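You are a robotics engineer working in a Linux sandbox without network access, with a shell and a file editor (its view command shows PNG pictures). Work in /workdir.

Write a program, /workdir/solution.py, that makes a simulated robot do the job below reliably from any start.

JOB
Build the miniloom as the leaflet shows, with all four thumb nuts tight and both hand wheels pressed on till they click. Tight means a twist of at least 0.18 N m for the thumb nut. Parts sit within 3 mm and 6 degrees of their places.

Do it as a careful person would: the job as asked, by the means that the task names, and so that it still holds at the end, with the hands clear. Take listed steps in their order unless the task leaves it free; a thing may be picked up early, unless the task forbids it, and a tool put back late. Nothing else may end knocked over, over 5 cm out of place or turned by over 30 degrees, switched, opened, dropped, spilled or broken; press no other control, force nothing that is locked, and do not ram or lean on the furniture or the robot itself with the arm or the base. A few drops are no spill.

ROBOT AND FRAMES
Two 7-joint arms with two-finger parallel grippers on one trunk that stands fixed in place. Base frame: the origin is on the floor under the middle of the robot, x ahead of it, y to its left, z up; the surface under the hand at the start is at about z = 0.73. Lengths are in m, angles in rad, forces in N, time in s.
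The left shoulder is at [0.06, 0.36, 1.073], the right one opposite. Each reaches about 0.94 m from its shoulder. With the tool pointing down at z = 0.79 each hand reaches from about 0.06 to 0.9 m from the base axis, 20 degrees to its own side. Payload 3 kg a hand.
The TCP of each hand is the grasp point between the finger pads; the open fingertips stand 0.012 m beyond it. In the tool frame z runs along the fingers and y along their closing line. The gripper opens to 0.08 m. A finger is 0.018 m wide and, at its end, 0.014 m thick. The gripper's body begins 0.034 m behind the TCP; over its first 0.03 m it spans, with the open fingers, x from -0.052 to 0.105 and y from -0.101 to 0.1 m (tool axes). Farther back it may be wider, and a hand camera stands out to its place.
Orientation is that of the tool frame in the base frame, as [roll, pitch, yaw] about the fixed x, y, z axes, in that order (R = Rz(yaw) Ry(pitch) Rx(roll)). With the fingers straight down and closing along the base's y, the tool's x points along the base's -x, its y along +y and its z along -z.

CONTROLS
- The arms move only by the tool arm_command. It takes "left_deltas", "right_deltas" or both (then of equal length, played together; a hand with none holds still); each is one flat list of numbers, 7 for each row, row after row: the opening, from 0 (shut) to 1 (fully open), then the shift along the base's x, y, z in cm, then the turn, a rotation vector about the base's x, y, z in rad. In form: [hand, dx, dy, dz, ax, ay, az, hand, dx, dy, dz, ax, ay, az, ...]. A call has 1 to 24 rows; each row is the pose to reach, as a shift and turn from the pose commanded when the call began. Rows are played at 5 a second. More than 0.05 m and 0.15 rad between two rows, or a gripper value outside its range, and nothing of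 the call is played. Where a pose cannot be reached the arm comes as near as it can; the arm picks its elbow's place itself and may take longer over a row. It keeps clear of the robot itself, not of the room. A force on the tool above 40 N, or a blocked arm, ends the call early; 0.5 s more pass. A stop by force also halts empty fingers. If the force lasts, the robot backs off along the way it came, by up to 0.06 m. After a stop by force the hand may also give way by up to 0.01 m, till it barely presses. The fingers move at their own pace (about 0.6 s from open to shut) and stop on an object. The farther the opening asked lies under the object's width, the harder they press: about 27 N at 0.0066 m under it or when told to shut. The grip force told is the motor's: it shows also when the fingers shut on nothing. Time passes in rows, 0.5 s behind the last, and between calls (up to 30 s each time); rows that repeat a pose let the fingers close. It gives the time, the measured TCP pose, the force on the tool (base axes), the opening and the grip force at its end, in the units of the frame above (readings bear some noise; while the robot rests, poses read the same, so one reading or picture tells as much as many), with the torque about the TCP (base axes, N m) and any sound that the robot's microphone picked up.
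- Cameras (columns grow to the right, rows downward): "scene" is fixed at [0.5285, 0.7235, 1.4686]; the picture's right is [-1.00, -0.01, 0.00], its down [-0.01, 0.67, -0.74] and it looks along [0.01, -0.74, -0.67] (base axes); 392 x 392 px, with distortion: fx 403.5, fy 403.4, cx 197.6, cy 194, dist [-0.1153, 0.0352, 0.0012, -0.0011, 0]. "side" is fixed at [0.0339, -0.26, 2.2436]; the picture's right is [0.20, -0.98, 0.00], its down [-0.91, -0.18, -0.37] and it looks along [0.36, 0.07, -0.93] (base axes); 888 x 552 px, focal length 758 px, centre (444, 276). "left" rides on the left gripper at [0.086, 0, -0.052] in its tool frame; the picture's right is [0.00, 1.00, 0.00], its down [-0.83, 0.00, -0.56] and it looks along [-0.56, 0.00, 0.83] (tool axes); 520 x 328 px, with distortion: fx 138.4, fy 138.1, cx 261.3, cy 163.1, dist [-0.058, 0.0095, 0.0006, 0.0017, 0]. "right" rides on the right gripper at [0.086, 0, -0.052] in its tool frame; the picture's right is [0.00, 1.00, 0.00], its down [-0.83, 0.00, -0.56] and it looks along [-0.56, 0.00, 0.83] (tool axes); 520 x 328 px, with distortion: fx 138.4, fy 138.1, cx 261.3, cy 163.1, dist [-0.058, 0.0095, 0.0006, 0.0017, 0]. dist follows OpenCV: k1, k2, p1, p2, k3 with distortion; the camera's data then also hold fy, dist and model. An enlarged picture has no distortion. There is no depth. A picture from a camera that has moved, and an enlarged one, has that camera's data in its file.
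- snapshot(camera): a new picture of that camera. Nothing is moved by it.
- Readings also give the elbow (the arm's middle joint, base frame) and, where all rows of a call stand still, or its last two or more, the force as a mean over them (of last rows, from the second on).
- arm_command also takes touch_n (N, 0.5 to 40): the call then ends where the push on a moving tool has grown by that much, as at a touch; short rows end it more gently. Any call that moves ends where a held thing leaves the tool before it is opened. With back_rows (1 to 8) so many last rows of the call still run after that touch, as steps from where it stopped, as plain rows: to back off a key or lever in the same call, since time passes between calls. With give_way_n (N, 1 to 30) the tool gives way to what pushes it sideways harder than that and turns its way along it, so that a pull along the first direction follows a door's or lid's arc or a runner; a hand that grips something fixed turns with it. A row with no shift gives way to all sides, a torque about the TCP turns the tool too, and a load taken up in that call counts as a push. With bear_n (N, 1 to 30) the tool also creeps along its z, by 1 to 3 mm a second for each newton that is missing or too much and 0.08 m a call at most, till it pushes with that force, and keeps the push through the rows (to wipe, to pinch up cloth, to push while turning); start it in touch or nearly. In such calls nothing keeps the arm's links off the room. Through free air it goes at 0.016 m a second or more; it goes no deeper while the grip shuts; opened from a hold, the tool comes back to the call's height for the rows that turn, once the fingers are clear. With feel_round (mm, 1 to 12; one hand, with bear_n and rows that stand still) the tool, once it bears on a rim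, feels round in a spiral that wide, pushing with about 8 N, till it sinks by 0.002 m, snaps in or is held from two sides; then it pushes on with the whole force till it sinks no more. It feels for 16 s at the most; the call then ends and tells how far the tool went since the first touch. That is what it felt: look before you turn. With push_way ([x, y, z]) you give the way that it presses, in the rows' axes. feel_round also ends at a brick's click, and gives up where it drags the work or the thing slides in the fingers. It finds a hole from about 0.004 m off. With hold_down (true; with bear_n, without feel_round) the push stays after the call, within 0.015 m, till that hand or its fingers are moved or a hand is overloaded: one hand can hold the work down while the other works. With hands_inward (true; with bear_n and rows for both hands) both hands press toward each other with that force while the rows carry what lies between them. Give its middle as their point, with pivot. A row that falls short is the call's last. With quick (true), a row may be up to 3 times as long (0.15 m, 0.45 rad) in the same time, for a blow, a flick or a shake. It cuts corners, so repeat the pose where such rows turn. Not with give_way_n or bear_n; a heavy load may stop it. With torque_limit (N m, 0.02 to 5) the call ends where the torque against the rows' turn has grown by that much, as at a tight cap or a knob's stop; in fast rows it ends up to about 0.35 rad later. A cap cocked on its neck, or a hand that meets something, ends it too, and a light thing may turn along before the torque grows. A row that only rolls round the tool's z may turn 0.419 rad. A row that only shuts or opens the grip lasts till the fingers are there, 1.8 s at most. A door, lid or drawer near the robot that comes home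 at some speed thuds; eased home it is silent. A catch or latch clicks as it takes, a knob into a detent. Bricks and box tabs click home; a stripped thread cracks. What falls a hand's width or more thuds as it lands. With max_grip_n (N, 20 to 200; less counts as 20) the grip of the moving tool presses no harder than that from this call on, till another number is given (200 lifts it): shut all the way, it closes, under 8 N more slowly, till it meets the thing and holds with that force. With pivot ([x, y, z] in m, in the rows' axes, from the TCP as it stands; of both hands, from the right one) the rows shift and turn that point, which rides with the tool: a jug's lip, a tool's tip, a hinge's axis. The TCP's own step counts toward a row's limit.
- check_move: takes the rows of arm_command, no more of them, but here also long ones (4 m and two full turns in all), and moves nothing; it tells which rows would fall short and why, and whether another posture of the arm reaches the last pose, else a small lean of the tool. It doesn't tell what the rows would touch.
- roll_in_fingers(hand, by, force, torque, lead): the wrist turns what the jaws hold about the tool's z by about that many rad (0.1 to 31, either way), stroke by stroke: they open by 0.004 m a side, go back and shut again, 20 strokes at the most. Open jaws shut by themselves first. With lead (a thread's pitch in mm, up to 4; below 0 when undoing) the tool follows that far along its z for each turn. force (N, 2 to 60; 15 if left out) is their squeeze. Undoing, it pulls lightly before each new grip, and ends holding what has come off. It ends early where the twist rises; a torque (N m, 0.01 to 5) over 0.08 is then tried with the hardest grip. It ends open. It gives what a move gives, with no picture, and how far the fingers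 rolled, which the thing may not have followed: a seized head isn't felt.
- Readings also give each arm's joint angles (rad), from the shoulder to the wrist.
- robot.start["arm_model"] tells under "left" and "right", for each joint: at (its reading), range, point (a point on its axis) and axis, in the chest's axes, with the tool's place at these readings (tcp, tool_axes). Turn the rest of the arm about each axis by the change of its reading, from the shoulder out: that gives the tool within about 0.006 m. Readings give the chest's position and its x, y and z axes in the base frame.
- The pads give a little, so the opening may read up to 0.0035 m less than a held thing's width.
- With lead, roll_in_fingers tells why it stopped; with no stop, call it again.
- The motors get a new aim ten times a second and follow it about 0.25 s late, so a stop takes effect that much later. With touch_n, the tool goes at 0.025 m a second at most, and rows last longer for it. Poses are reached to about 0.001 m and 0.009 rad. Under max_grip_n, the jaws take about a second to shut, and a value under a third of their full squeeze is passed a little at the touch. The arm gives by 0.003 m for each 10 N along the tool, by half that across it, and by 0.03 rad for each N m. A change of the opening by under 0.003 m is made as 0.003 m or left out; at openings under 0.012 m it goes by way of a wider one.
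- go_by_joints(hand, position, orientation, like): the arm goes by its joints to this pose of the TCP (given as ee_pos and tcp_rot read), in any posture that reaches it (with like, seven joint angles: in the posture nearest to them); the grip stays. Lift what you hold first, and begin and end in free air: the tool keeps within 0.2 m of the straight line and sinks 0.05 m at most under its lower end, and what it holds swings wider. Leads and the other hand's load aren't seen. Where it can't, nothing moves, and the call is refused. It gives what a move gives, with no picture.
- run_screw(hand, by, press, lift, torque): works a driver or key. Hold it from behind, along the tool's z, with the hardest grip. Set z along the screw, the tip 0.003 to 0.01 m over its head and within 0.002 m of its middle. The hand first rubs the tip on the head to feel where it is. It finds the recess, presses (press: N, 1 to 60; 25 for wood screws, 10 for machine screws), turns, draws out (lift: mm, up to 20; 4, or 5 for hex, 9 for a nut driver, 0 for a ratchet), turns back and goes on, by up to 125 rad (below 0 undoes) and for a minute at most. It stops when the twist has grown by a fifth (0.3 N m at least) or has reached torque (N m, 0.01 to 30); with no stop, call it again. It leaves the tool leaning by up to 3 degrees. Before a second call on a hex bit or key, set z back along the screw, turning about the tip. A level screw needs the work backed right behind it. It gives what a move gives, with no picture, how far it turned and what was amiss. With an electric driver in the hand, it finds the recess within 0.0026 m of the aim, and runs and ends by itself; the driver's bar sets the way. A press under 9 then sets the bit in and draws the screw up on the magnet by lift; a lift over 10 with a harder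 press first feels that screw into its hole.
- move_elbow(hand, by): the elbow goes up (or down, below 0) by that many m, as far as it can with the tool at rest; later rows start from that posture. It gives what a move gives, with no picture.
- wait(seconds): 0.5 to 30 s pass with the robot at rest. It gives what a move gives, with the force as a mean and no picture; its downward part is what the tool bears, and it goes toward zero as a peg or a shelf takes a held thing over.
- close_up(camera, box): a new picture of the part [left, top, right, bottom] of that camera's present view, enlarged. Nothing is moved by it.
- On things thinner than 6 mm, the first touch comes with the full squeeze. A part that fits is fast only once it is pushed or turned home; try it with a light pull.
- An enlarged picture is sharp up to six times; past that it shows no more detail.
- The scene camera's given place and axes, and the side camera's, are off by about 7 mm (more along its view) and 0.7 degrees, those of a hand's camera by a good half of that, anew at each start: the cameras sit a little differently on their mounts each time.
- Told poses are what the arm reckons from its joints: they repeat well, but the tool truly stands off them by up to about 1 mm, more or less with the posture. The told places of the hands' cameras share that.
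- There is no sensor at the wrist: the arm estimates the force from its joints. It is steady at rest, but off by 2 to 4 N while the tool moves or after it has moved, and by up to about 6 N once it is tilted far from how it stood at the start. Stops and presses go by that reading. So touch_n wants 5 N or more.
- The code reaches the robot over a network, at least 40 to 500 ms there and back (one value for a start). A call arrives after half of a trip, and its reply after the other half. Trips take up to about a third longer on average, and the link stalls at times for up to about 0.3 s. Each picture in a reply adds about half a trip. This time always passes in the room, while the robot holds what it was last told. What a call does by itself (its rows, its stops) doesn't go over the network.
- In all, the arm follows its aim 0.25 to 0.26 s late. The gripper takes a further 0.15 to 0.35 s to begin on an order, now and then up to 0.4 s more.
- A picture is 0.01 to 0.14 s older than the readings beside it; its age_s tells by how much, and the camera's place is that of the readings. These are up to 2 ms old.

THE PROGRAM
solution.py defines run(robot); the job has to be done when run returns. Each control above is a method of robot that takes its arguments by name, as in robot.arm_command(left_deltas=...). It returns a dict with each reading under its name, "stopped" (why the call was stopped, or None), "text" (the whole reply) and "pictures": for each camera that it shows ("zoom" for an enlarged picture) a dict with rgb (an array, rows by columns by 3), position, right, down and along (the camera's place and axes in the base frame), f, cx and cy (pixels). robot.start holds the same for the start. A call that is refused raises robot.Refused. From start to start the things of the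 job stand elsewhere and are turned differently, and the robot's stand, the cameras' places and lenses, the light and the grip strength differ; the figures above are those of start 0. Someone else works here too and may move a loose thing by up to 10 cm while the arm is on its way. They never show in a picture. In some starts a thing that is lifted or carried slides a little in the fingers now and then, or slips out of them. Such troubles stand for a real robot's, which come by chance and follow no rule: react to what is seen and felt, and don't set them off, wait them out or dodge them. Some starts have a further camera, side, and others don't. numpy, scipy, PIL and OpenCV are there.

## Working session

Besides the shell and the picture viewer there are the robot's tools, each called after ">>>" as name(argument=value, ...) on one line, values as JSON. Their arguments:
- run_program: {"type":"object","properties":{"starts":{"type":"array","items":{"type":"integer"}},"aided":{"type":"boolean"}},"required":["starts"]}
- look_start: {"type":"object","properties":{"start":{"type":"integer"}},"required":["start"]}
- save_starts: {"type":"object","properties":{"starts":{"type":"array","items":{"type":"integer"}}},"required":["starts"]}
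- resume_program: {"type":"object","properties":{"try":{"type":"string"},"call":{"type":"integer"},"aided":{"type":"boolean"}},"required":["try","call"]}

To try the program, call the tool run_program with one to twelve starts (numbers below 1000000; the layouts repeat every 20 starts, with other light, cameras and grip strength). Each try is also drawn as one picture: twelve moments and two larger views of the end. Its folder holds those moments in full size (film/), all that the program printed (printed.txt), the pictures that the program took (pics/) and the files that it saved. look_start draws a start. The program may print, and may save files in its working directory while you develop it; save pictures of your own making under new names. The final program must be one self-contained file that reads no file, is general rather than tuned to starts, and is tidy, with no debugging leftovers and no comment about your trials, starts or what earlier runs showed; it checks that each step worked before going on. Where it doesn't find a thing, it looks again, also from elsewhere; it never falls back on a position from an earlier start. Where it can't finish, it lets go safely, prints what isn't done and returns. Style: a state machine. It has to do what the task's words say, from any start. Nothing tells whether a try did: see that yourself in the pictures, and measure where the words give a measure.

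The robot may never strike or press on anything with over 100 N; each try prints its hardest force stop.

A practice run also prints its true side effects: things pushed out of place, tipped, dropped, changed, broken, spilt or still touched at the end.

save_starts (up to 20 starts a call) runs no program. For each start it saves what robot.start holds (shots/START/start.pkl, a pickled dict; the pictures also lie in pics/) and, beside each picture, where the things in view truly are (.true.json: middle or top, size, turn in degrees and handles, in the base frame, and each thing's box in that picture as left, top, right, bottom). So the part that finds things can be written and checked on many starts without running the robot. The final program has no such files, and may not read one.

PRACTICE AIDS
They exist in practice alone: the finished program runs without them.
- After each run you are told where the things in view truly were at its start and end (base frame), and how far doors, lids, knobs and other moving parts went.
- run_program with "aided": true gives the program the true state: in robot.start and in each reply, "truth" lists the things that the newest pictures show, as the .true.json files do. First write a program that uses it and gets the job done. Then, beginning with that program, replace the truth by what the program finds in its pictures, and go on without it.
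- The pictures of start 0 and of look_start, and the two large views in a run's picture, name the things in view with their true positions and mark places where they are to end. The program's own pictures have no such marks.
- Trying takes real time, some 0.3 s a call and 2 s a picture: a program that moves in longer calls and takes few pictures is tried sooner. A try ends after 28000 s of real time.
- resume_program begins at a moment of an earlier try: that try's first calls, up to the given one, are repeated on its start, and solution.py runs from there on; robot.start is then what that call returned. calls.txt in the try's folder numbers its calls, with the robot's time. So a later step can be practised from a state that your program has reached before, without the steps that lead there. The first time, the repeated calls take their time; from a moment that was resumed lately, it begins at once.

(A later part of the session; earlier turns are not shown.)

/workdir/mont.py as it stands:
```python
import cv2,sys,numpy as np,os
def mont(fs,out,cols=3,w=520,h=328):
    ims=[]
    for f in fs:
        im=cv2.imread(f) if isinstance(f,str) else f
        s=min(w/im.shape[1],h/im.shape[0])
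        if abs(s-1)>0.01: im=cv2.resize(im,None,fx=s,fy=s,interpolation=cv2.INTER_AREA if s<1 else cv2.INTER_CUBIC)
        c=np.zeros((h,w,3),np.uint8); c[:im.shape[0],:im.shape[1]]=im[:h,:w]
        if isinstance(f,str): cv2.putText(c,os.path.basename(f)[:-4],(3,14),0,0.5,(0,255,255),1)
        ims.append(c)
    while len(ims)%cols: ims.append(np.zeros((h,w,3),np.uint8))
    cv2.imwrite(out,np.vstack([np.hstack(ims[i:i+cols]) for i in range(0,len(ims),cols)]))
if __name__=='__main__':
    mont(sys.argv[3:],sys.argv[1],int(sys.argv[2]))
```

>>> run_program(starts=[480,481,482,483,484,485,486,487,488,489,490,491])

```text
start 480: the program ran to its end; ended at 1849 s after 929 calls; force stops 0; side effects: none; picture: runs/053_start480/film.png
truly, at the start (base frame, m): side frame middle [0.68, 0.045, 0.79], turned -90.0 degrees; keeper strip middle [0.691, 0.092, 0.735], turned -87.0 degrees; cross rail middle [0.703, 0.141, 0.736], turned 1.0 degrees; loom beam middle [0.703, 0.22, 0.743], turned -97.0 degrees; heddle block middle [0.602, 0.313, 0.76], turned -46.0 degrees; side frame middle [0.68, -0.315, 0.79], turned -90.0 degrees; keeper strip middle [0.657, -0.391, 0.735], turned 79.0 degrees; cross rail middle [0.752, -0.667, 0.736], turned 151.0 degrees; loom beam middle [0.679, -0.475, 0.743], turned -101.0 degrees; heddle block middle [0.505, -0.469, 0.76], turned 53.0 degrees; stretcher middle [0.68, 0.268, 0.747], turned 0.0 degrees; small heddle middle [0.68, -0.538, 0.773], turned 0.0 degrees; thumb nut middle [0.473, -0.066, 0.736], turned -161.0 degrees; thumb nut middle [0.481, -0.122, 0.736], turned -179.0 degrees; hand wheel middle [0.5, 0.24, 0.761], turned 90.0 degrees; thumb nut middle [0.498, -0.61, 0.736], turned -148.0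 degrees
truly, at the end (base frame, m): side frame middle [0.656, -0.041, 0.794], turned -91.0 degrees; keeper strip middle [0.656, -0.041, 0.821], turned 90.0 degrees; cross rail middle [0.763, -0.132, 0.832], turned 89.0 degrees; loom beam middle [0.59, -0.136, 0.795], turned 0.0 degrees; heddle block middle [0.656, -0.042, 0.847], turned 89.0 degrees; side frame middle [0.655, -0.221, 0.794], turned -90.0 degrees; keeper strip middle [0.654, -0.222, 0.821], turned 90.0 degrees; cross rail middle [0.548, -0.13, 0.832], turned -91.0 degrees; loom beam middle [0.72, -0.137, 0.795], turned -1.0 degrees; heddle block middle [0.655, -0.222, 0.847], turned 90.0 degrees; stretcher middle [0.655, -0.132, 0.775], turned -90.0 degrees; small heddle middle [0.655, -0.131, 0.841], turned 90.0 degrees; thumb nut middle [0.763, -0.222, 0.844], turned -64.0 degrees; thumb nut middle [0.764, -0.042, 0.844], turned -84.0 degrees; hand wheel middle [0.719, -0.24, 0.795], turned -1.0 degrees; thumb nut middle [0.548, -0.04, 0.844], turned 128.0 degrees
sight: stopped in row 5 (left hand): the held thing left the tool; the commanded pose is now the measured one
sight: stopped in row 4 (right hand): the held thing left the tool; the commanded pose is now the measured one
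hand_over: the other hand could not take the nut
hand_over: the other hand could not take the nut
hand_over: the other hand could not take the nut
hand_over: the other hand could not take the nut
hand_over: the other hand could not take the nut
The miniloom is built.

start 481: the program ran to its end; ended at 1616 s after 870 calls; force stops 0; side effects: none; picture: runs/053_start481/film.png
truly, at the start (base frame, m): side frame middle [0.63, 0.145, 0.79], turned -90.0 degrees; keeper strip middle [0.674, 0.423, 0.735], turned 103.0 degrees; cross rail middle [0.727, 0.193, 0.736], turned -2.0 degrees; loom beam middle [0.68, 0.305, 0.743], turned -90.0 degrees; heddle block middle [0.604, 0.108, 0.76], turned -84.0 degrees; side frame middle [0.63, -0.215, 0.79], turned -90.0 degrees; keeper strip middle [0.61, -0.271, 0.735], turned -88.0 degrees; cross rail middle [0.687, -0.542, 0.736], turned -29.0 degrees; loom beam middle [0.658, -0.36, 0.743], turned -75.0 degrees; heddle block middle [0.437, -0.498, 0.76], turned 160.0 degrees; stretcher middle [0.63, 0.368, 0.747], turned 0.0 degrees; small heddle middle [0.63, -0.438, 0.773], turned 0.0 degrees; thumb nut middle [0.501, 0.328, 0.736], turned 81.0 degrees; thumb nut middle [0.511, 0.407, 0.736], turned 59.0 degrees; hand wheel middle [0.45, 0.34, 0.761], turned 90.0 degrees; thumb nut middle [0.497, -0.578, 0.736], turned -83.0 degrees
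truly, at the end (base frame, m): side frame middle [0.606, 0.061, 0.794], turned 91.0 degrees; keeper strip middle [0.606, 0.062, 0.821], turned -89.0 degrees; cross rail middle [0.501, -0.03, 0.832], turned 91.0 degrees; loom beam middle [0.543, -0.036, 0.795], turned 2.0 degrees; heddle block middle [0.606, 0.062, 0.847], turned -89.0 degrees; side frame middle [0.61, -0.119, 0.794], turned -89.0 degrees; keeper strip middle [0.61, -0.118, 0.821], turned -89.0 degrees; cross rail middle [0.715, -0.025, 0.832], turned -89.0 degrees; loom beam middle [0.673, -0.032, 0.795], turned 1.0 degrees; heddle block middle [0.61, -0.118, 0.847], turned 91.0 degrees; stretcher middle [0.608, -0.028, 0.775], turned -89.0 degrees; small heddle middle [0.608, -0.028, 0.841], turned 91.0 degrees; thumb nut middle [0.498, 0.059, 0.844], turned -5.0 degrees; thumb nut middle [0.502, -0.121, 0.844], turned 89.0 degrees; hand wheel middle [0.546, -0.139, 0.795], turned -178.0 degrees; thumb nut middle [0.714, 0.064, 0.844], turned -82.0 degrees
The miniloom is built.

start 482: the program ran to its end; ended at 1493 s after 801 calls; force stops 0; side effects: none; picture: runs/053_start482/film.png
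truly, at the start (base frame, m): side frame middle [0.53, 0.045, 0.79], turned -90.0 degrees; keeper strip middle [0.508, 0.103, 0.735], turned -83.0 degrees; cross rail middle [0.592, 0.158, 0.736], turned -1.0 degrees; loom beam middle [0.5, 0.217, 0.743], turned -88.0 degrees; heddle block middle [0.388, 0.3, 0.76], turned -155.0 degrees; side frame middle [0.53, -0.315, 0.79], turned -90.0 degrees; keeper strip middle [0.442, -0.361, 0.735], turned -89.0 degrees; cross rail middle [0.485, -0.419, 0.736], turned 174.0 degrees; loom beam middle [0.524, -0.48, 0.743], turned -90.0 degrees; heddle block middle [0.343, -0.152, 0.76], turned 164.0 degrees; stretcher middle [0.53, 0.268, 0.747], turned 0.0 degrees; small heddle middle [0.53, -0.538, 0.773], turned 0.0 degrees; thumb nut middle [0.319, 0.113, 0.736], turned -13.0 degrees; thumb nut middle [0.332, -0.038, 0.736], turned -44.0 degrees; hand wheel middle [0.35, 0.24, 0.761], turned 90.0 degrees; thumb nut middle [0.689, -0.433, 0.736], turned -17.0 degrees
truly, at the end (base frame, m): side frame middle [0.507, -0.035, 0.794], turned -89.0 degrees; keeper strip middle [0.507, -0.035, 0.821], turned -89.0 degrees; cross rail middle [0.616, -0.123, 0.832], turned 90.0 degrees; loom beam middle [0.443, -0.131, 0.795], turned 1.0 degrees; heddle block middle [0.509, -0.215, 0.847], turned -89.0 degrees; side frame middle [0.509, -0.214, 0.794], turned -89.0 degrees; keeper strip middle [0.509, -0.215, 0.821], turned -89.0 degrees; cross rail middle [0.4, -0.126, 0.832], turned -90.0 degrees; loom beam middle [0.573, -0.129, 0.795], turned 1.0 degrees; heddle block middle [0.507, -0.035, 0.847], turned -89.0 degrees; stretcher middle [0.508, -0.124, 0.775], turned -89.0 degrees; small heddle middle [0.508,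 -0.125, 0.841], turned 91.0 degrees; thumb nut middle [0.399, -0.036, 0.844], turned 39.0 degrees; thumb nut middle [0.615, -0.034, 0.844], turned -34.0 degrees; hand wheel middle [0.574, -0.233, 0.795], turned -180.0 degrees; thumb nut middle [0.617, -0.213, 0.844], turned 24.0 degrees
lift: stopped in row 6 (left hand): the held thing left the tool; the commanded pose is now the measured one
The miniloom is built.

start 483: the program ran to its end; ended at 1490 s after 816 calls; force stops 0; side effects: none; picture: runs/053_start483/film.png
truly, at the start (base frame, m): side frame middle [0.43, 0.245, 0.79], turned -90.0 degrees; keeper strip middle [0.423, 0.294, 0.735], turned -88.0 degrees; cross rail middle [0.42, 0.349, 0.736], turned 2.0 degrees; loom beam middle [0.524, 0.418, 0.743], turned -87.0 degrees; heddle block middle [0.229, 0.077, 0.76], turned -54.0 degrees; side frame middle [0.43, -0.115, 0.79], turned -90.0 degrees; keeper strip middle [0.389, -0.168, 0.735], turned -91.0 degrees; cross rail middle [0.383, -0.217, 0.736], turned -7.0 degrees; loom beam middle [0.524, -0.287, 0.743], turned -90.0 degrees; heddle block middle [0.245, -0.237, 0.76], turned -139.0 degrees; stretcher middle [0.43, 0.468, 0.747], turned 0.0 degrees; small heddle middle [0.43, -0.338, 0.773], turned 0.0 degrees; thumb nut middle [0.226, 0.2, 0.736], turned 171.0 degrees; thumb nut middle [0.26, 0.314, 0.736], turned 122.0 degrees; hand wheel middle [0.25, 0.44, 0.761], turned 90.0 degrees; thumb nut middle [0.326, -0.284, 0.736], turned 105.0 degrees
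truly, at the end (base frame, m): side frame middle [0.404, 0.156, 0.794], turned -90.0 degrees; keeper strip middle [0.405, 0.156, 0.821], turned 90.0 degrees; cross rail middle [0.297, 0.066, 0.832], turned -89.0 degrees; loom beam middle [0.34, 0.059, 0.795], turned 0.0 degrees; heddle block middle [0.405, -0.025, 0.847], turned -90.0 degrees; side frame middle [0.405, -0.024, 0.794], turned -90.0 degrees; keeper strip middle [0.405, -0.024, 0.821], turned 90.0 degrees; cross rail middle [0.512, 0.067, 0.832], turned 90.0 degrees; loom beam middle [0.469, 0.061, 0.795], turned 0.0 degrees; heddle block middle [0.405, 0.156, 0.847], turned 90.0 degrees; stretcher middle [0.405, 0.065, 0.775], turned -90.0 degrees; small heddle middle [0.405, 0.065, 0.841], turned 90.0 degrees; thumb nut middle [0.296, 0.155, 0.844], turned -91.0 degrees; thumb nut middle [0.297, -0.024, 0.844], turned -179.0 degrees; hand wheel middle [0.34, -0.044, 0.795], turned 0.0 degrees; thumb nut middle [0.512, 0.156, 0.844], turned 125.0 degrees
sight: stopped in row 11 (left hand): the held thing left the tool; the commanded pose is now the measured one
The miniloom is built.

start 484: the program ran to its end; ended at 1859 s after 916 calls; force stops 0; side effects: none; picture: runs/053_start484/film.png
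truly, at the start (base frame, m): side frame middle [0.58, 0.145, 0.79], turned -90.0 degrees; keeper strip middle [0.593, 0.102, 0.735], turned -92.0 degrees; cross rail middle [0.691, 0.254, 0.736], turned -6.0 degrees; loom beam middle [0.552, 0.32, 0.743], turned -95.0 degrees; heddle block middle [0.375, 0.055, 0.76], turned 108.0 degrees; side frame middle [0.58, -0.215, 0.79], turned -90.0 degrees; keeper strip middle [0.583, -0.275, 0.735], turned -82.0 degrees; cross rail middle [0.572, -0.334, 0.736], turned 0.0 degrees; loom beam middle [0.603, -0.39, 0.743], turned -85.0 degrees; heddle block middle [0.375, -0.139, 0.76], turned -28.0 degrees; stretcher middle [0.58, 0.368, 0.747], turned 0.0 degrees; small heddle middle [0.58, -0.438, 0.773], turned 0.0 degrees; thumb nut middle [0.743, 0.173, 0.736], turned 102.0 degrees; thumb nut middle [0.445, 0.401, 0.736], turned 167.0 degrees; hand wheel middle [0.4, 0.34, 0.761], turned 90.0 degrees; thumb nut middle [0.376, 0.01, 0.736], turned 68.0 degrees
truly, at the end (base frame, m): side frame middle [0.552, -0.12, 0.794], turned -91.0 degrees; keeper strip middle [0.553, 0.059, 0.821], turned 89.0 degrees; cross rail middle [0.445, -0.029, 0.832], turned -90.0 degrees; loom beam middle [0.488, -0.036, 0.795], turned 0.0 degrees; heddle block middle [0.554, 0.059, 0.847], turned -91.0 degrees; side frame middle [0.554, 0.059, 0.794], turned -91.0 degrees; keeper strip middle [0.552, -0.12, 0.821], turned -91.0 degrees; cross rail middle [0.661, -0.031, 0.832], turned -91.0 degrees; loom beam middle [0.618, -0.037, 0.795], turned -1.0 degrees; heddle block middle [0.552, -0.12, 0.847], turned -90.0 degrees; stretcher middle [0.553, -0.03, 0.775], turned -91.0 degrees; small heddle middle [0.553, -0.029, 0.841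], turned 90.0 degrees; thumb nut middle [0.444, -0.119, 0.844], turned 13.0 degrees; thumb nut middle [0.446, 0.06, 0.844], turned 180.0 degrees; hand wheel middle [0.487, -0.139, 0.795], turned 0.0 degrees; thumb nut middle [0.662, 0.058, 0.844], turned 64.0 degrees
sight: stopped in row 8 (right hand): the held thing left the tool; the commanded pose is now the measured one
sight: stopped in row 3 (left hand): the held thing left the tool; the commanded pose is now the measured one
sight: stopped in row 3 (left hand): the held thing left the tool; the commanded pose is now the measured one
The miniloom is built.

start 485: the program ran to its end; ended at 1922 s after 874 calls; force stops 0; side effects: none; picture: runs/053_start485/film.png
truly, at the start (base frame, m): side frame middle [0.68, 0.095, 0.79], turned -90.0 degrees; keeper strip middle [0.631, 0.149, 0.735], turned -91.0 degrees; cross rail middle [0.707, 0.193, 0.736], turned 0.0 degrees; loom beam middle [0.689, 0.266, 0.743], turned -92.0 degrees; heddle block middle [0.469, -0.102, 0.76], turned 28.0 degrees; side frame middle [0.68, -0.265, 0.79], turned -90.0 degrees; keeper strip middle [0.68, -0.32, 0.735], turned -90.0 degrees; cross rail middle [0.661, -0.359, 0.736], turned -1.0 degrees; loom beam middle [0.647, -0.424, 0.743], turned -91.0 degrees; heddle block middle [0.485, -0.335, 0.76], turned -156.0 degrees; stretcher middle [0.641, 0.348, 0.745], turned -1.0 degrees; small heddle middle [0.68, -0.488, 0.773], turned 0.0 degrees; thumb nut middle [0.502, 0.345, 0.736], turned -152.0 degrees; thumb nut middle [0.473, 0.21, 0.736], turned 110.0 degrees; hand wheel middle [0.5, 0.29, 0.761], turned 90.0 degrees; thumb nut middle [0.625, -0.59, 0.736], turned -114.0 degrees
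truly, at the end (base frame, m): side frame middle [0.659, -0.167, 0.794], turned 91.0 degrees; keeper strip middle [0.655, 0.012, 0.821], turned -89.0 degrees; cross rail middle [0.764, -0.074, 0.832], turned -89.0 degrees; loom beam middle [0.592, -0.085, 0.795], turned 2.0 degrees; heddle block middle [0.654, 0.012, 0.847], turned 92.0 degrees; side frame middle [0.654, 0.012, 0.794], turned 91.0 degrees; keeper strip middle [0.659, -0.167, 0.821], turned 91.0 degrees; cross rail middle [0.549, -0.079, 0.832], turned 92.0 degrees; loom beam middle [0.721, -0.081, 0.795], turned 1.0 degrees; heddle block middle [0.66, -0.167, 0.847], turned 91.0 degrees; stretcher middle [0.656, -0.077, 0.775], turned -88.0 degrees; small heddle middle [0.657, -0.076, 0.841], turned 92.0 degrees; thumb nut middle [0.762, 0.015, 0.844], turned -149.0 degrees; thumb nut middle [0.546, 0.01, 0.844], turned -5.0 degrees; hand wheel middle [0.724, -0.185, 0.795], turned -179.0 degrees; thumb nut middle [0.551, -0.17, 0.844], turned 29.0 degrees
sight: stopped in row 4 (right hand): the held thing left the tool; the commanded pose is now the measured one
sight: stopped in row 9 (right hand): the held thing left the tool; the commanded pose is now the measured one
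sight: stopped in row 15 (right hand): the held thing left the tool; the commanded pose is now the measured one
The miniloom is built.

start 486: the program ran to its end; ended at 1708 s after 797 calls; force stops 0; side effects: none; picture: runs/053_start486/film.png
truly, at the start (base frame, m): side frame middle [0.58, 0.145, 0.79], turned -90.0 degrees; keeper strip middle [0.543, 0.203, 0.735], turned -89.0 degrees; cross rail middle [0.59, 0.249, 0.736], turned 4.0 degrees; loom beam middle [0.626, 0.31, 0.743], turned -95.0 degrees; heddle block middle [0.384, 0.075, 0.76], turned 79.0 degrees; side frame middle [0.58, -0.215, 0.79], turned -90.0 degrees; keeper strip middle [0.695, -0.274, 0.735], turned 100.0 degrees; cross rail middle [0.548, -0.586, 0.736], turned 110.0 degrees; loom beam middle [0.532, -0.355, 0.743], turned -95.0 degrees; heddle block middle [0.376, -0.35, 0.76], turned 35.0 degrees; stretcher middle [0.58, 0.368, 0.747], turned 0.0 degrees; small heddle middle [0.58, -0.438, 0.773], turned 0.0 degrees; thumb nut middle [0.384, 0.396, 0.736], turned -128.0 degrees; thumb nut middle [0.411, 0.255, 0.736], turned -52.0 degrees; hand wheel middle [0.4, 0.34, 0.761], turned 90.0 degrees; thumb nut middle [0.471, -0.27, 0.736], turned -162.0 degrees
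truly, at the end (base frame, m): side frame middle [0.551, 0.059, 0.794], turned -89.0 degrees; keeper strip middle [0.552, 0.059, 0.821], turned 91.0 degrees; cross rail middle [0.661, -0.028, 0.832], turned -90.0 degrees; loom beam middle [0.489, -0.037, 0.795], turned 1.0 degrees; heddle block middle [0.552, 0.059, 0.847], turned 91.0 degrees; side frame middle [0.555, -0.121, 0.794], turned -89.0 degrees; keeper strip middle [0.555, -0.12, 0.821], turned 91.0 degrees; cross rail middle [0.446, -0.033, 0.832], turned -89.0 degrees; loom beam middle [0.618, -0.035, 0.795], turned 1.0 degrees; heddle block middle [0.555, -0.12, 0.847], turned -89.0 degrees; stretcher middle [0.553, -0.031, 0.775], turned -89.0 degrees; small heddle middle [0.553, -0.03, 0.841], turned 91.0 degrees; thumb nut middle [0.659, 0.061, 0.844], turned -147.0 degrees; thumb nut middle [0.443, 0.057, 0.844], turned -53.0 degrees; hand wheel middle [0.491, -0.141, 0.795], turned -179.0 degrees; thumb nut middle [0.447, -0.123, 0.844], turned -143.0 degrees
sight: stopped in row 6 (right hand): the held thing left the tool; the commanded pose is now the measured one
The miniloom is built.

start 487: the program ran to its end; ended at 2550 s after 1255 calls; force stops 3, the hardest at 43 N; side effects: none; picture: runs/053_start487/film.png
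truly, at the start (base frame, m): side frame middle [0.43, 0.145, 0.79], turned -90.0 degrees; keeper strip middle [0.508, 0.194, 0.735], turned 92.0 degrees; cross rail middle [0.434, 0.257, 0.736], turned 4.0 degrees; loom beam middle [0.469, 0.327, 0.743], turned -78.0 degrees; heddle block middle [0.25, 0.292, 0.76], turned -166.0 degrees; side frame middle [0.43, -0.215, 0.79], turned -90.0 degrees; keeper strip middle [0.4, -0.265, 0.735], turned -87.0 degrees; cross rail middle [0.413, -0.536, 0.736], turned 164.0 degrees; loom beam middle [0.438, -0.385, 0.743], turned -91.0 degrees; heddle block middle [0.393, -0.324, 0.76], turned 170.0 degrees; stretcher middle [0.473, 0.394, 0.745], turned 2.0 degrees; small heddle middle [0.43, -0.438, 0.773], turned 0.0 degrees; thumb nut middle [0.23, 0.075, 0.736], turned 68.0 degrees; thumb nut middle [0.305, 0.104, 0.736], turned -80.0 degrees; hand wheel middle [0.25, 0.34, 0.761], turned 90.0 degrees; thumb nut middle [0.215, -0.219, 0.736], turned 29.0 degrees
truly, at the end (base frame, m): side frame middle [0.405, 0.061, 0.794], turned -90.0 degrees; keeper strip middle [0.405, 0.061, 0.821], turned -90.0 degrees; cross rail middle [0.297, -0.028, 0.832], turned -91.0 degrees; loom beam middle [0.34, -0.034, 0.795], turned 0.0 degrees; heddle block middle [0.303, -0.191, 0.744], turned -19.0 degrees; side frame middle [0.404, -0.118, 0.794], turned -90.0 degrees; keeper strip middle [0.404, -0.119, 0.821], turned 89.0 degrees; cross rail middle [0.513, -0.029, 0.832], turned 89.0 degrees; loom beam middle [0.47, -0.035, 0.795], turned 0.0 degrees; heddle block middle [0.405, 0.061, 0.847], turned -90.0 degrees; stretcher middle [0.405, -0.028, 0.775], turned 90.0 degrees; small heddle middle [0.428, -0.438,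 0.773], turned 0.0 degrees; thumb nut middle [0.513, 0.061, 0.844], turned 176.0 degrees; thumb nut middle [0.512, -0.119, 0.844], turned -68.0 degrees; hand wheel middle [0.34, -0.137, 0.795], turned 0.0 degrees; thumb nut middle [0.297, 0.062, 0.844], turned 132.0 degrees
grasp: the rail is not in the fingers
approach: the arm fell short
sight: stopped in row 4 (right hand): the held thing left the tool; the commanded pose is now the measured one
align: the heddle has turned too far in the fingers
retry: the heddle does not go in
align: the heddle has turned too far in the fingers
set_down: something is in the way of the heddle
set_down: something is in the way of the heddle
carry: stopped in row 3 (right hand): the force on the tool passed its limit at 40 N (the readings are from after the stop); the commanded pose is now the measured one
align: the heddle has turned too far in the fingers
check: the block is not where it was put
check: the block is not where it was put
not fitted: block, heddle

start 488: the program ran to its end; ended at 1519 s after 826 calls; force stops 0; side effects: none; picture: runs/053_start488/film.png
truly, at the start (base frame, m): side frame middle [0.58, 0.095, 0.79], turned -90.0 degrees; keeper strip middle [0.572, 0.148, 0.735], turned -90.0 degrees; cross rail middle [0.58, 0.202, 0.736], turned 0.0 degrees; loom beam middle [0.596, 0.257, 0.743], turned -84.0 degrees; heddle block middle [0.386, 0.02, 0.76], turned -49.0 degrees; side frame middle [0.58, -0.265, 0.79], turned -90.0 degrees; keeper strip middle [0.57, -0.312, 0.735], turned -91.0 degrees; cross rail middle [0.488, -0.366, 0.736], turned -3.0 degrees; loom beam middle [0.612, -0.436, 0.743], turned -86.0 degrees; heddle block middle [0.374, -0.192, 0.76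], turned 34.0 degrees; stretcher middle [0.58, 0.318, 0.747], turned 0.0 degrees; small heddle middle [0.58, -0.488, 0.773], turned 0.0 degrees; thumb nut middle [0.369, -0.09, 0.736], turned 108.0 degrees; thumb nut middle [0.433, 0.201, 0.736], turned -39.0 degrees; hand wheel middle [0.4, 0.29, 0.761], turned 90.0 degrees; thumb nut middle [0.445, -0.428, 0.736], turned -98.0 degrees
truly, at the end (base frame, m): side frame middle [0.555, 0.011, 0.794], turned -91.0 degrees; keeper strip middle [0.555, 0.01, 0.821], turned -90.0 degrees; cross rail middle [0.662, -0.081, 0.832], turned -91.0 degrees; loom beam middle [0.489, -0.084, 0.795], turned 0.0 degrees; heddle block middle [0.555, 0.011, 0.847], turned -90.0 degrees; side frame middle [0.553, -0.169, 0.794], turned -91.0 degrees; keeper strip middle [0.553, -0.17, 0.821], turned 89.0 degrees; cross rail middle [0.446, -0.079, 0.832], turned 89.0 degrees; loom beam middle [0.619, -0.085, 0.795], turned -1.0 degrees; heddle block middle [0.554, -0.17, 0.847], turned 89.0 degrees; stretcher middle [0.554, -0.08, 0.775], turned -90.0 degrees; small heddle middle [0.554, -0.08, 0.841], turned 90.0 degrees; thumb nut middle [0.663, 0.01, 0.844], turned 146.0 degrees; thumb nut middle [0.447, 0.012, 0.844], turned -45.0 degrees; hand wheel middle [0.488, -0.188, 0.795], turned 0.0 degrees; thumb nut middle [0.661, -0.17, 0.844], turned -100.0 degrees
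The miniloom is built.

start 489: the program ran to its end; ended at 1390 s after 770 calls; force stops 0; side effects: none; picture: runs/053_start489/film.png
truly, at the start (base frame, m): side frame middle [0.58, 0.095, 0.79], turned -90.0 degrees; keeper strip middle [0.591, 0.15, 0.735], turned -82.0 degrees; cross rail middle [0.544, 0.211, 0.736], turned -4.0 degrees; loom beam middle [0.636, 0.265, 0.743], turned -92.0 degrees; heddle block middle [0.389, 0.04, 0.76], turned -160.0 degrees; side frame middle [0.58, -0.265, 0.79], turned -90.0 degrees; keeper strip middle [0.641, -0.329, 0.735], turned -90.0 degrees; cross rail middle [0.604, -0.372, 0.736], turned 0.0 degrees; loom beam middle [0.475, -0.412, 0.743], turned -90.0 degrees; heddle block middle [0.433, -0.34, 0.76], turned -63.0 degrees; stretcher middle [0.58, 0.318, 0.747], turned 0.0 degrees; small heddle middle [0.58, -0.488, 0.773], turned 0.0 degrees; thumb nut middle [0.402, 0.151, 0.736], turned -167.0 degrees; thumb nut middle [0.36, 0.201, 0.736], turned -36.0 degrees; hand wheel middle [0.4, 0.29, 0.761], turned 90.0 degrees; thumb nut middle [0.454, -0.569, 0.736], turned 46.0 degrees
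truly, at the end (base frame, m): side frame middle [0.556, 0.005, 0.794], turned -90.0 degrees; keeper strip middle [0.557, 0.005, 0.821], turned 90.0 degrees; cross rail middle [0.664, -0.085, 0.832], turned -90.0 degrees; loom beam middle [0.491, -0.09, 0.795], turned 0.0 degrees; heddle block middle [0.557, 0.006, 0.847], turned -90.0 degrees; side frame middle [0.556, -0.174, 0.794], turned -90.0 degrees; keeper strip middle [0.556, -0.174, 0.821], turned -90.0 degrees; cross rail middle [0.448, -0.084, 0.832], turned 90.0 degrees; loom beam middle [0.621, -0.09, 0.795], turned 0.0 degrees; heddle block middle [0.556, -0.174, 0.847], turned 90.0 degrees; stretcher middle [0.556, -0.085, 0.775], turned -90.0 degrees; small heddle middle [0.557, -0.083, 0.841], turned 90.0 degrees; thumb nut middle [0.664, 0.005, 0.844], turned -152.0 degrees; thumb nut middle [0.448, 0.006, 0.844], turned -75.0 degrees; hand wheel middle [0.62, -0.193, 0.795], turned 180.0 degrees; thumb nut middle [0.448, -0.174, 0.844], turned -131.0 degrees
The miniloom is built.

start 490: the program ran to its end; ended at 1721 s after 912 calls; force stops 0; side effects: none; picture: runs/053_start490/film.png
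truly, at the start (base frame, m): side frame middle [0.58, 0.145, 0.79], turned -90.0 degrees; keeper strip middle [0.583, 0.212, 0.735], turned -90.0 degrees; cross rail middle [0.615, 0.267, 0.736], turned 0.0 degrees; loom beam middle [0.552, 0.314, 0.743], turned -88.0 degrees; heddle block middle [0.379, -0.091, 0.76], turned 168.0 degrees; side frame middle [0.58, -0.215, 0.79], turned -90.0 degrees; keeper strip middle [0.675, -0.359, 0.735], turned -85.0 degrees; cross rail middle [0.536, -0.538, 0.736], turned 9.0 degrees; loom beam middle [0.577, -0.271, 0.743], turned -94.0 degrees; heddle block middle [0.367, 0.073, 0.76], turned -131.0 degrees; stretcher middle [0.58, 0.368, 0.747], turned 0.0 degrees; small heddle middle [0.58, -0.438, 0.773], turned 0.0 degrees; thumb nut middle [0.41, 0.225, 0.736], turned 123.0 degrees; thumb nut middle [0.541, 0.407, 0.736], turned -115.0 degrees; hand wheel middle [0.4, 0.34, 0.761], turned 90.0 degrees; thumb nut middle [0.413, -0.174, 0.736], turned -177.0 degrees
truly, at the end (base frame, m): side frame middle [0.554, 0.061, 0.794], turned -90.0 degrees; keeper strip middle [0.553, 0.061, 0.821], turned -90.0 degrees; cross rail middle [0.446, -0.029, 0.832], turned 90.0 degrees; loom beam middle [0.62, -0.034, 0.795], turned 1.0 degrees; heddle block middle [0.556, -0.119, 0.847], turned -90.0 degrees; side frame middle [0.555, -0.119, 0.794], turned -90.0 degrees; keeper strip middle [0.556, -0.119, 0.821], turned 90.0 degrees; cross rail middle [0.663, -0.027, 0.832], turned 90.0 degrees; loom beam middle [0.49, -0.036, 0.795], turned 1.0 degrees; heddle block middle [0.553, 0.061, 0.847], turned 90.0 degrees; stretcher middle [0.555, -0.029, 0.775], turned -89.0 degrees; small heddle middle [0.555, -0.029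, 0.841], turned 90.0 degrees; thumb nut middle [0.446, 0.06, 0.844], turned 174.0 degrees; thumb nut middle [0.447, -0.12, 0.844], turned -110.0 degrees; hand wheel middle [0.491, -0.139, 0.795], turned -180.0 degrees; thumb nut middle [0.662, 0.062, 0.844], turned 177.0 degrees
grasp: the hand touched something over the keeper
lift: stopped in row 6 (left hand): the held thing left the tool; the commanded pose is now the measured one
sight: stopped in row 6 (left hand): the held thing left the tool; the commanded pose is now the measured one
sight: stopped in row 4 (left hand): the held thing left the tool; the commanded pose is now the measured one
sight: stopped in row 4 (right hand): the held thing left the tool; the commanded pose is now the measured one
The miniloom is built.

start 491: the program ran to its end; ended at 1676 s after 838 calls; force stops 0; side effects: none; picture: runs/053_start491/film.png
truly, at the start (base frame, m): side frame middle [0.68, 0.095, 0.79], turned -90.0 degrees; keeper strip middle [0.672, 0.149, 0.735], turned -88.0 degrees; cross rail middle [0.698, 0.195, 0.736], turned 0.0 degrees; loom beam middle [0.692, 0.267, 0.743], turned -88.0 degrees; heddle block middle [0.45, 0.378, 0.76], turned -12.0 degrees; side frame middle [0.68, -0.265, 0.79], turned -90.0 degrees; keeper strip middle [0.661, -0.311, 0.735], turned -94.0 degrees; cross rail middle [0.679, -0.357, 0.736], turned 0.0 degrees; loom beam middle [0.625, -0.4, 0.743], turned -90.0 degrees; heddle block middle [0.465, -0.179, 0.76], turned -48.0 degrees; stretcher middle [0.619, 0.359, 0.745], turned -159.0 degrees; small heddle middle [0.68, -0.488, 0.773], turned 0.0 degrees; thumb nut middle [0.479, -0.052, 0.736], turned 163.0 degrees; thumb nut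 middle [0.51, 0.211, 0.736], turned 45.0 degrees; hand wheel middle [0.5, 0.29, 0.761], turned 90.0 degrees; thumb nut middle [0.485, 0.041, 0.736], turned 14.0 degrees
truly, at the end (base frame, m): side frame middle [0.645, 0.01, 0.794], turned -91.0 degrees; keeper strip middle [0.645, 0.01, 0.821], turned -91.0 degrees; cross rail middle [0.75, -0.084, 0.832], turned -92.0 degrees; loom beam middle [0.577, -0.084, 0.795], turned -1.0 degrees; heddle block middle [0.645, 0.01, 0.847], turned 88.0 degrees; side frame middle [0.64, -0.17, 0.794], turned -92.0 degrees; keeper strip middle [0.64, -0.171, 0.821], turned 88.0 degrees; cross rail middle [0.534, -0.078, 0.832], turned 88.0 degrees; loom beam middle [0.707, -0.087, 0.795], turned -1.0 degrees; heddle block middle [0.64, -0.171, 0.847], turned -92.0 degrees; stretcher middle [0.642, -0.081, 0.775], turned 88.0 degrees; small heddle middle [0.643, -0.08, 0.841], turned 88.0 degrees; thumb nut middle [0.748, -0.173, 0.844], turned -27.0 degrees; thumb nut middle [0.537, 0.012, 0.844], turned -10.0 degrees; hand wheel middle [0.575, -0.188, 0.795], turned -1.0 degrees; thumb nut middle [0.753, 0.007, 0.844], turned -66.0 degrees
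sight: stopped in row 13 (right hand): the held thing left the tool; the commanded pose is now the measured one
The miniloom is built.
```

```bash
cd /workdir; cp solution.py /tmp/solution_053.py; cat plain.py cm.py; ls runs/053_start487 runs/053_start487/film; ls runs/053_start487/pics | wc -l; grep -vE "arm_command$|close_up$|check_move$|move_elbow$|go_by_joints$" runs/053_start487/calls.txt | head -20
```

```text
"""views of a run without dev logs"""
from dev import *
def raw_views(run):
    d=glob.glob(f'/workdir/runs/{run}*')[0]
    calls=[int(l.split()[0]) for l in open(d+'/calls.txt') if 'close_up' in l or 'snapshot' in l]
    fs=sorted((f for f in glob.glob(d+'/pics/*.png') if '/000_' not in f),key=lambda f:int(os.path.basename(f).split('_')[0]))
    return dict(zip(calls,fs))
def mk(f,mount=None,w=80):
    v=View(pic(f),mount); tool=v.told@inverse(CAM); v.tool=tool; v.blockers=[(fingers(w),tool),(PALM_BODY,tool)]; return v
def setup(run):
    R=raw_views(run); fs=list(R.values())
    plate=find_base(mk(fs[0]),[]); M={}; plates=[]
    for h,sub in (('right',fs[1:7]),('left',fs[7:13])):
        views=[mk(f) for f in sub]
        starts=[shifted(plate,0.012*way) for way in (0*X,X,-X,Y,-Y)]
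        a,M[h],plate=max((fit_mount(views,s) for s in starts),key=lambda f:f[0]); plates.append(plate)
    bench=Bench(nudged(plates[0],step_between(*plates)/2))
    sv=[mk(f,M['left' if i<4 else 'right']) for i,f in enumerate(fs[13:23])]
    return R,M,bench,sv
"""montage of a run's pictures by call range: cm.py RUN FROM TO [out]"""
import sys,glob,os,cv2,numpy as np
from mont import mont
run,a,b=sys.argv[1],int(sys.argv[2]),int(sys.argv[3])
d=glob.glob(f'/workdir/runs/{run}*')[0]
calls=[int(l.split()[0]) for l in open(d+'/calls.txt') if 'close_up' in l or 'snapshot' in l]
fs=sorted((f for f in glob.glob(d+'/pics/*.png') if '/000_' not in f),key=lambda f:int(os.path.basename(f).split('_')[0]))
ims=[]
for c,f in zip(calls,fs):
    if a<=c<=b:
        im=cv2.imread(f); s=min(400/im.shape[1],260/im.shape[0]); im=cv2.resize(im,None,fx=s,fy=s,interpolation=cv2.INTER_AREA)
        cv2.putText(im,str(c),(3,16),0,0.6,(0,255,255),2); ims.append(im)
mont(ims,sys.argv[4] if len(sys.argv)>4 else '/tmp/m.png',4,400,260); print(len(ims))
runs/053_start487:
calls.txt
film
film.png
pics
printed.txt
solution.py

runs/053_start487/film:
00_0s.png
01_50s.png
02_139s.png
03_220s.png
04_346s.png
05_669s.png
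06_829s.png
07_1138s.png
08_1407s.png
09_1730s.png
10_2363s.png
11_2550s.png
514
```

View /workdir/runs/053_start487/film.png

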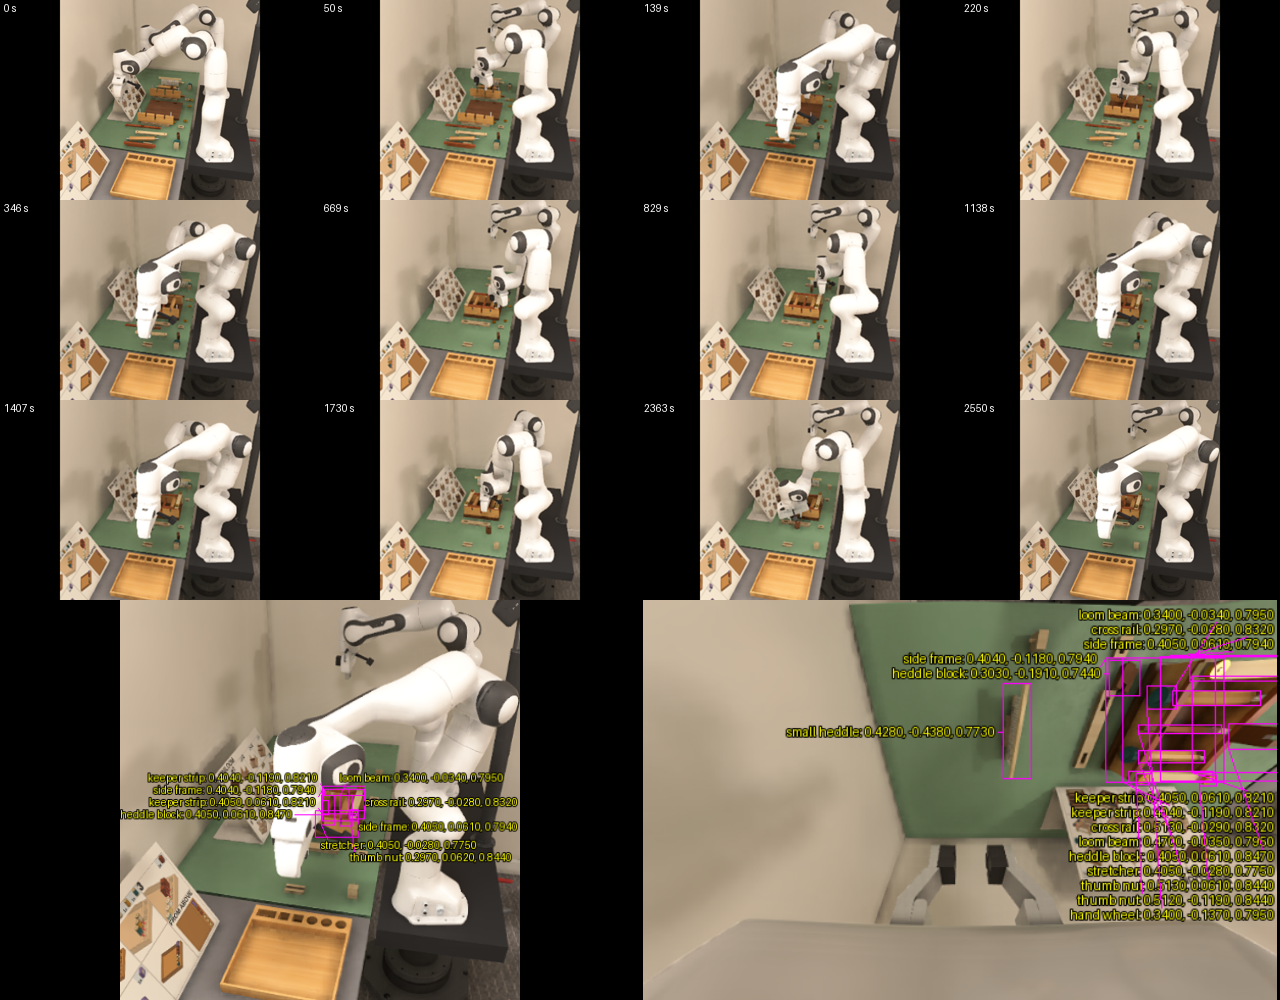

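```bash
cd /workdir && awk '$2>1480 && $2<1500' runs/053_start487/calls.txt | head -3; awk '$2>1730 && $2<1740' runs/053_start487/calls.txt | head -2;  awk '$2>2000 && $2<2010' runs/053_start487/calls.txt | head -2; python3 cm.py 053_start487 820 900 /tmp/m1.png
```

```text
728 1481.5 s arm_command
729 1485.3 s arm_command
730 1487.0 s arm_command
874 1731.2 s arm_command
875 1732.7 s arm_command
997 2003.9 s arm_command
998 2007.2 s arm_command
11
```

View /tmp/m1.png

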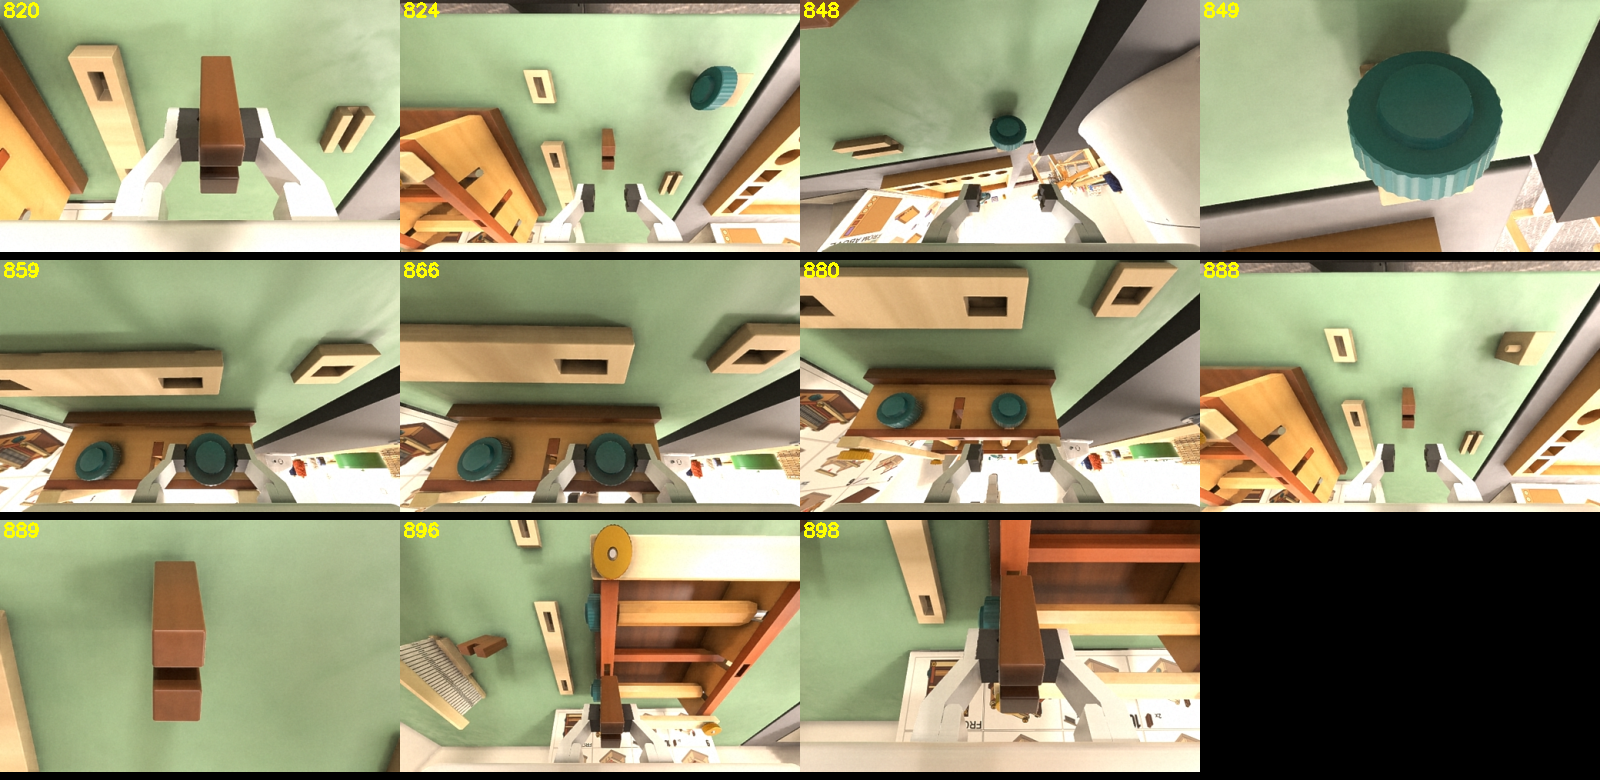

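```bash
cd /workdir && python3 cm.py 053_start487 915 1000 /tmp/m1.png; sed -n 915,1010p runs/053_start487/calls.txt | awk '{printf "%s:%s:%s ", $1,$2,substr($4,1,5)}'
```

```text
22
915:1811.5:arm_c 916:1813.4:arm_c 917:1815.3:arm_c 918:1820.4:arm_c 919:1822.1:arm_c 920:1822.3:close 921:1824.5:arm_c 922:1824.7:close 923:1826.2:arm_c 924:1828.6:arm_c 925:1830.3:arm_c 926:1832.8:arm_c 927:1833.0:close 928:1837.5:arm_c 929:1839.2:move_ 930:1840.7:go_by 931:1840.9:check 932:1841.1:check 933:1844.0:arm_c 934:1844.2:close 935:1847.6:arm_c 936:1849.9:arm_c 937:1851.8:arm_c 938:1853.7:arm_c 939:1858.4:arm_c 940:1858.6:close 941:1861.5:arm_c 942:1861.7:close 943:1863.2:arm_c 944:1868.3:arm_c 945:1869.4:arm_c 946:1871.5:arm_c 947:1871.7:close 948:1873.0:arm_c 949:1875.3:arm_c 950:1892.4:arm_c 951:1892.6:close 952:1894.6:arm_c 953:1894.8:close 954:1897.1:arm_c 955:1897.3:close 956:1898.6:arm_c 957:1900.9:arm_c 958:1918.2:arm_c 959:1920.1:arm_c 960:1920.3:close 961:1922.7:arm_c 962:1922.9:close 963:1926.4:arm_c 964:1926.7:check 965:1930.6:arm_c 966:1933.5:arm_c 967:1933.7:close 968:1936.7:arm_c 969:1953.8:arm_c 970:1955.9:arm_c 971:1958.4:arm_c 972:1958.6:close 973:1959.0:check 974:1959.2:check 975:1960.9:arm_c 976:1961.1:close 977:1964.4:arm_c 978:1966.7:arm_c 979:1968.8:arm_c 980:1970.7:arm_c 981:1975.4:arm_c 982:1976.5:arm_c 983:1976.7:close 984:1980.3:arm_c 985:1980.5:close 986:1983.2:arm_c 987:1983.4:close 988:1985.7:arm_c 989:1985.9:close 990:1987.6:arm_c 991:1992.0:arm_c 992:1995.2:arm_c 993:1995.4:close 994:1997.7:arm_c 995:1997.9:close 996:1999.8:arm_c 997:2003.9:arm_c 998:2007.2:arm_c 999:2007.4:close 1000:2009.8:arm_c 1001:2010.0:close 1002:2012.3:arm_c 1003:2012.5:close 1004:2014.0:arm_c 1005:2017.7:arm_c 1006:2020.6:arm_c 1007:2020.8:close 1008:2023.2:arm_c 1009:2023.4:close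 1010:2026.2:arm_c 
```

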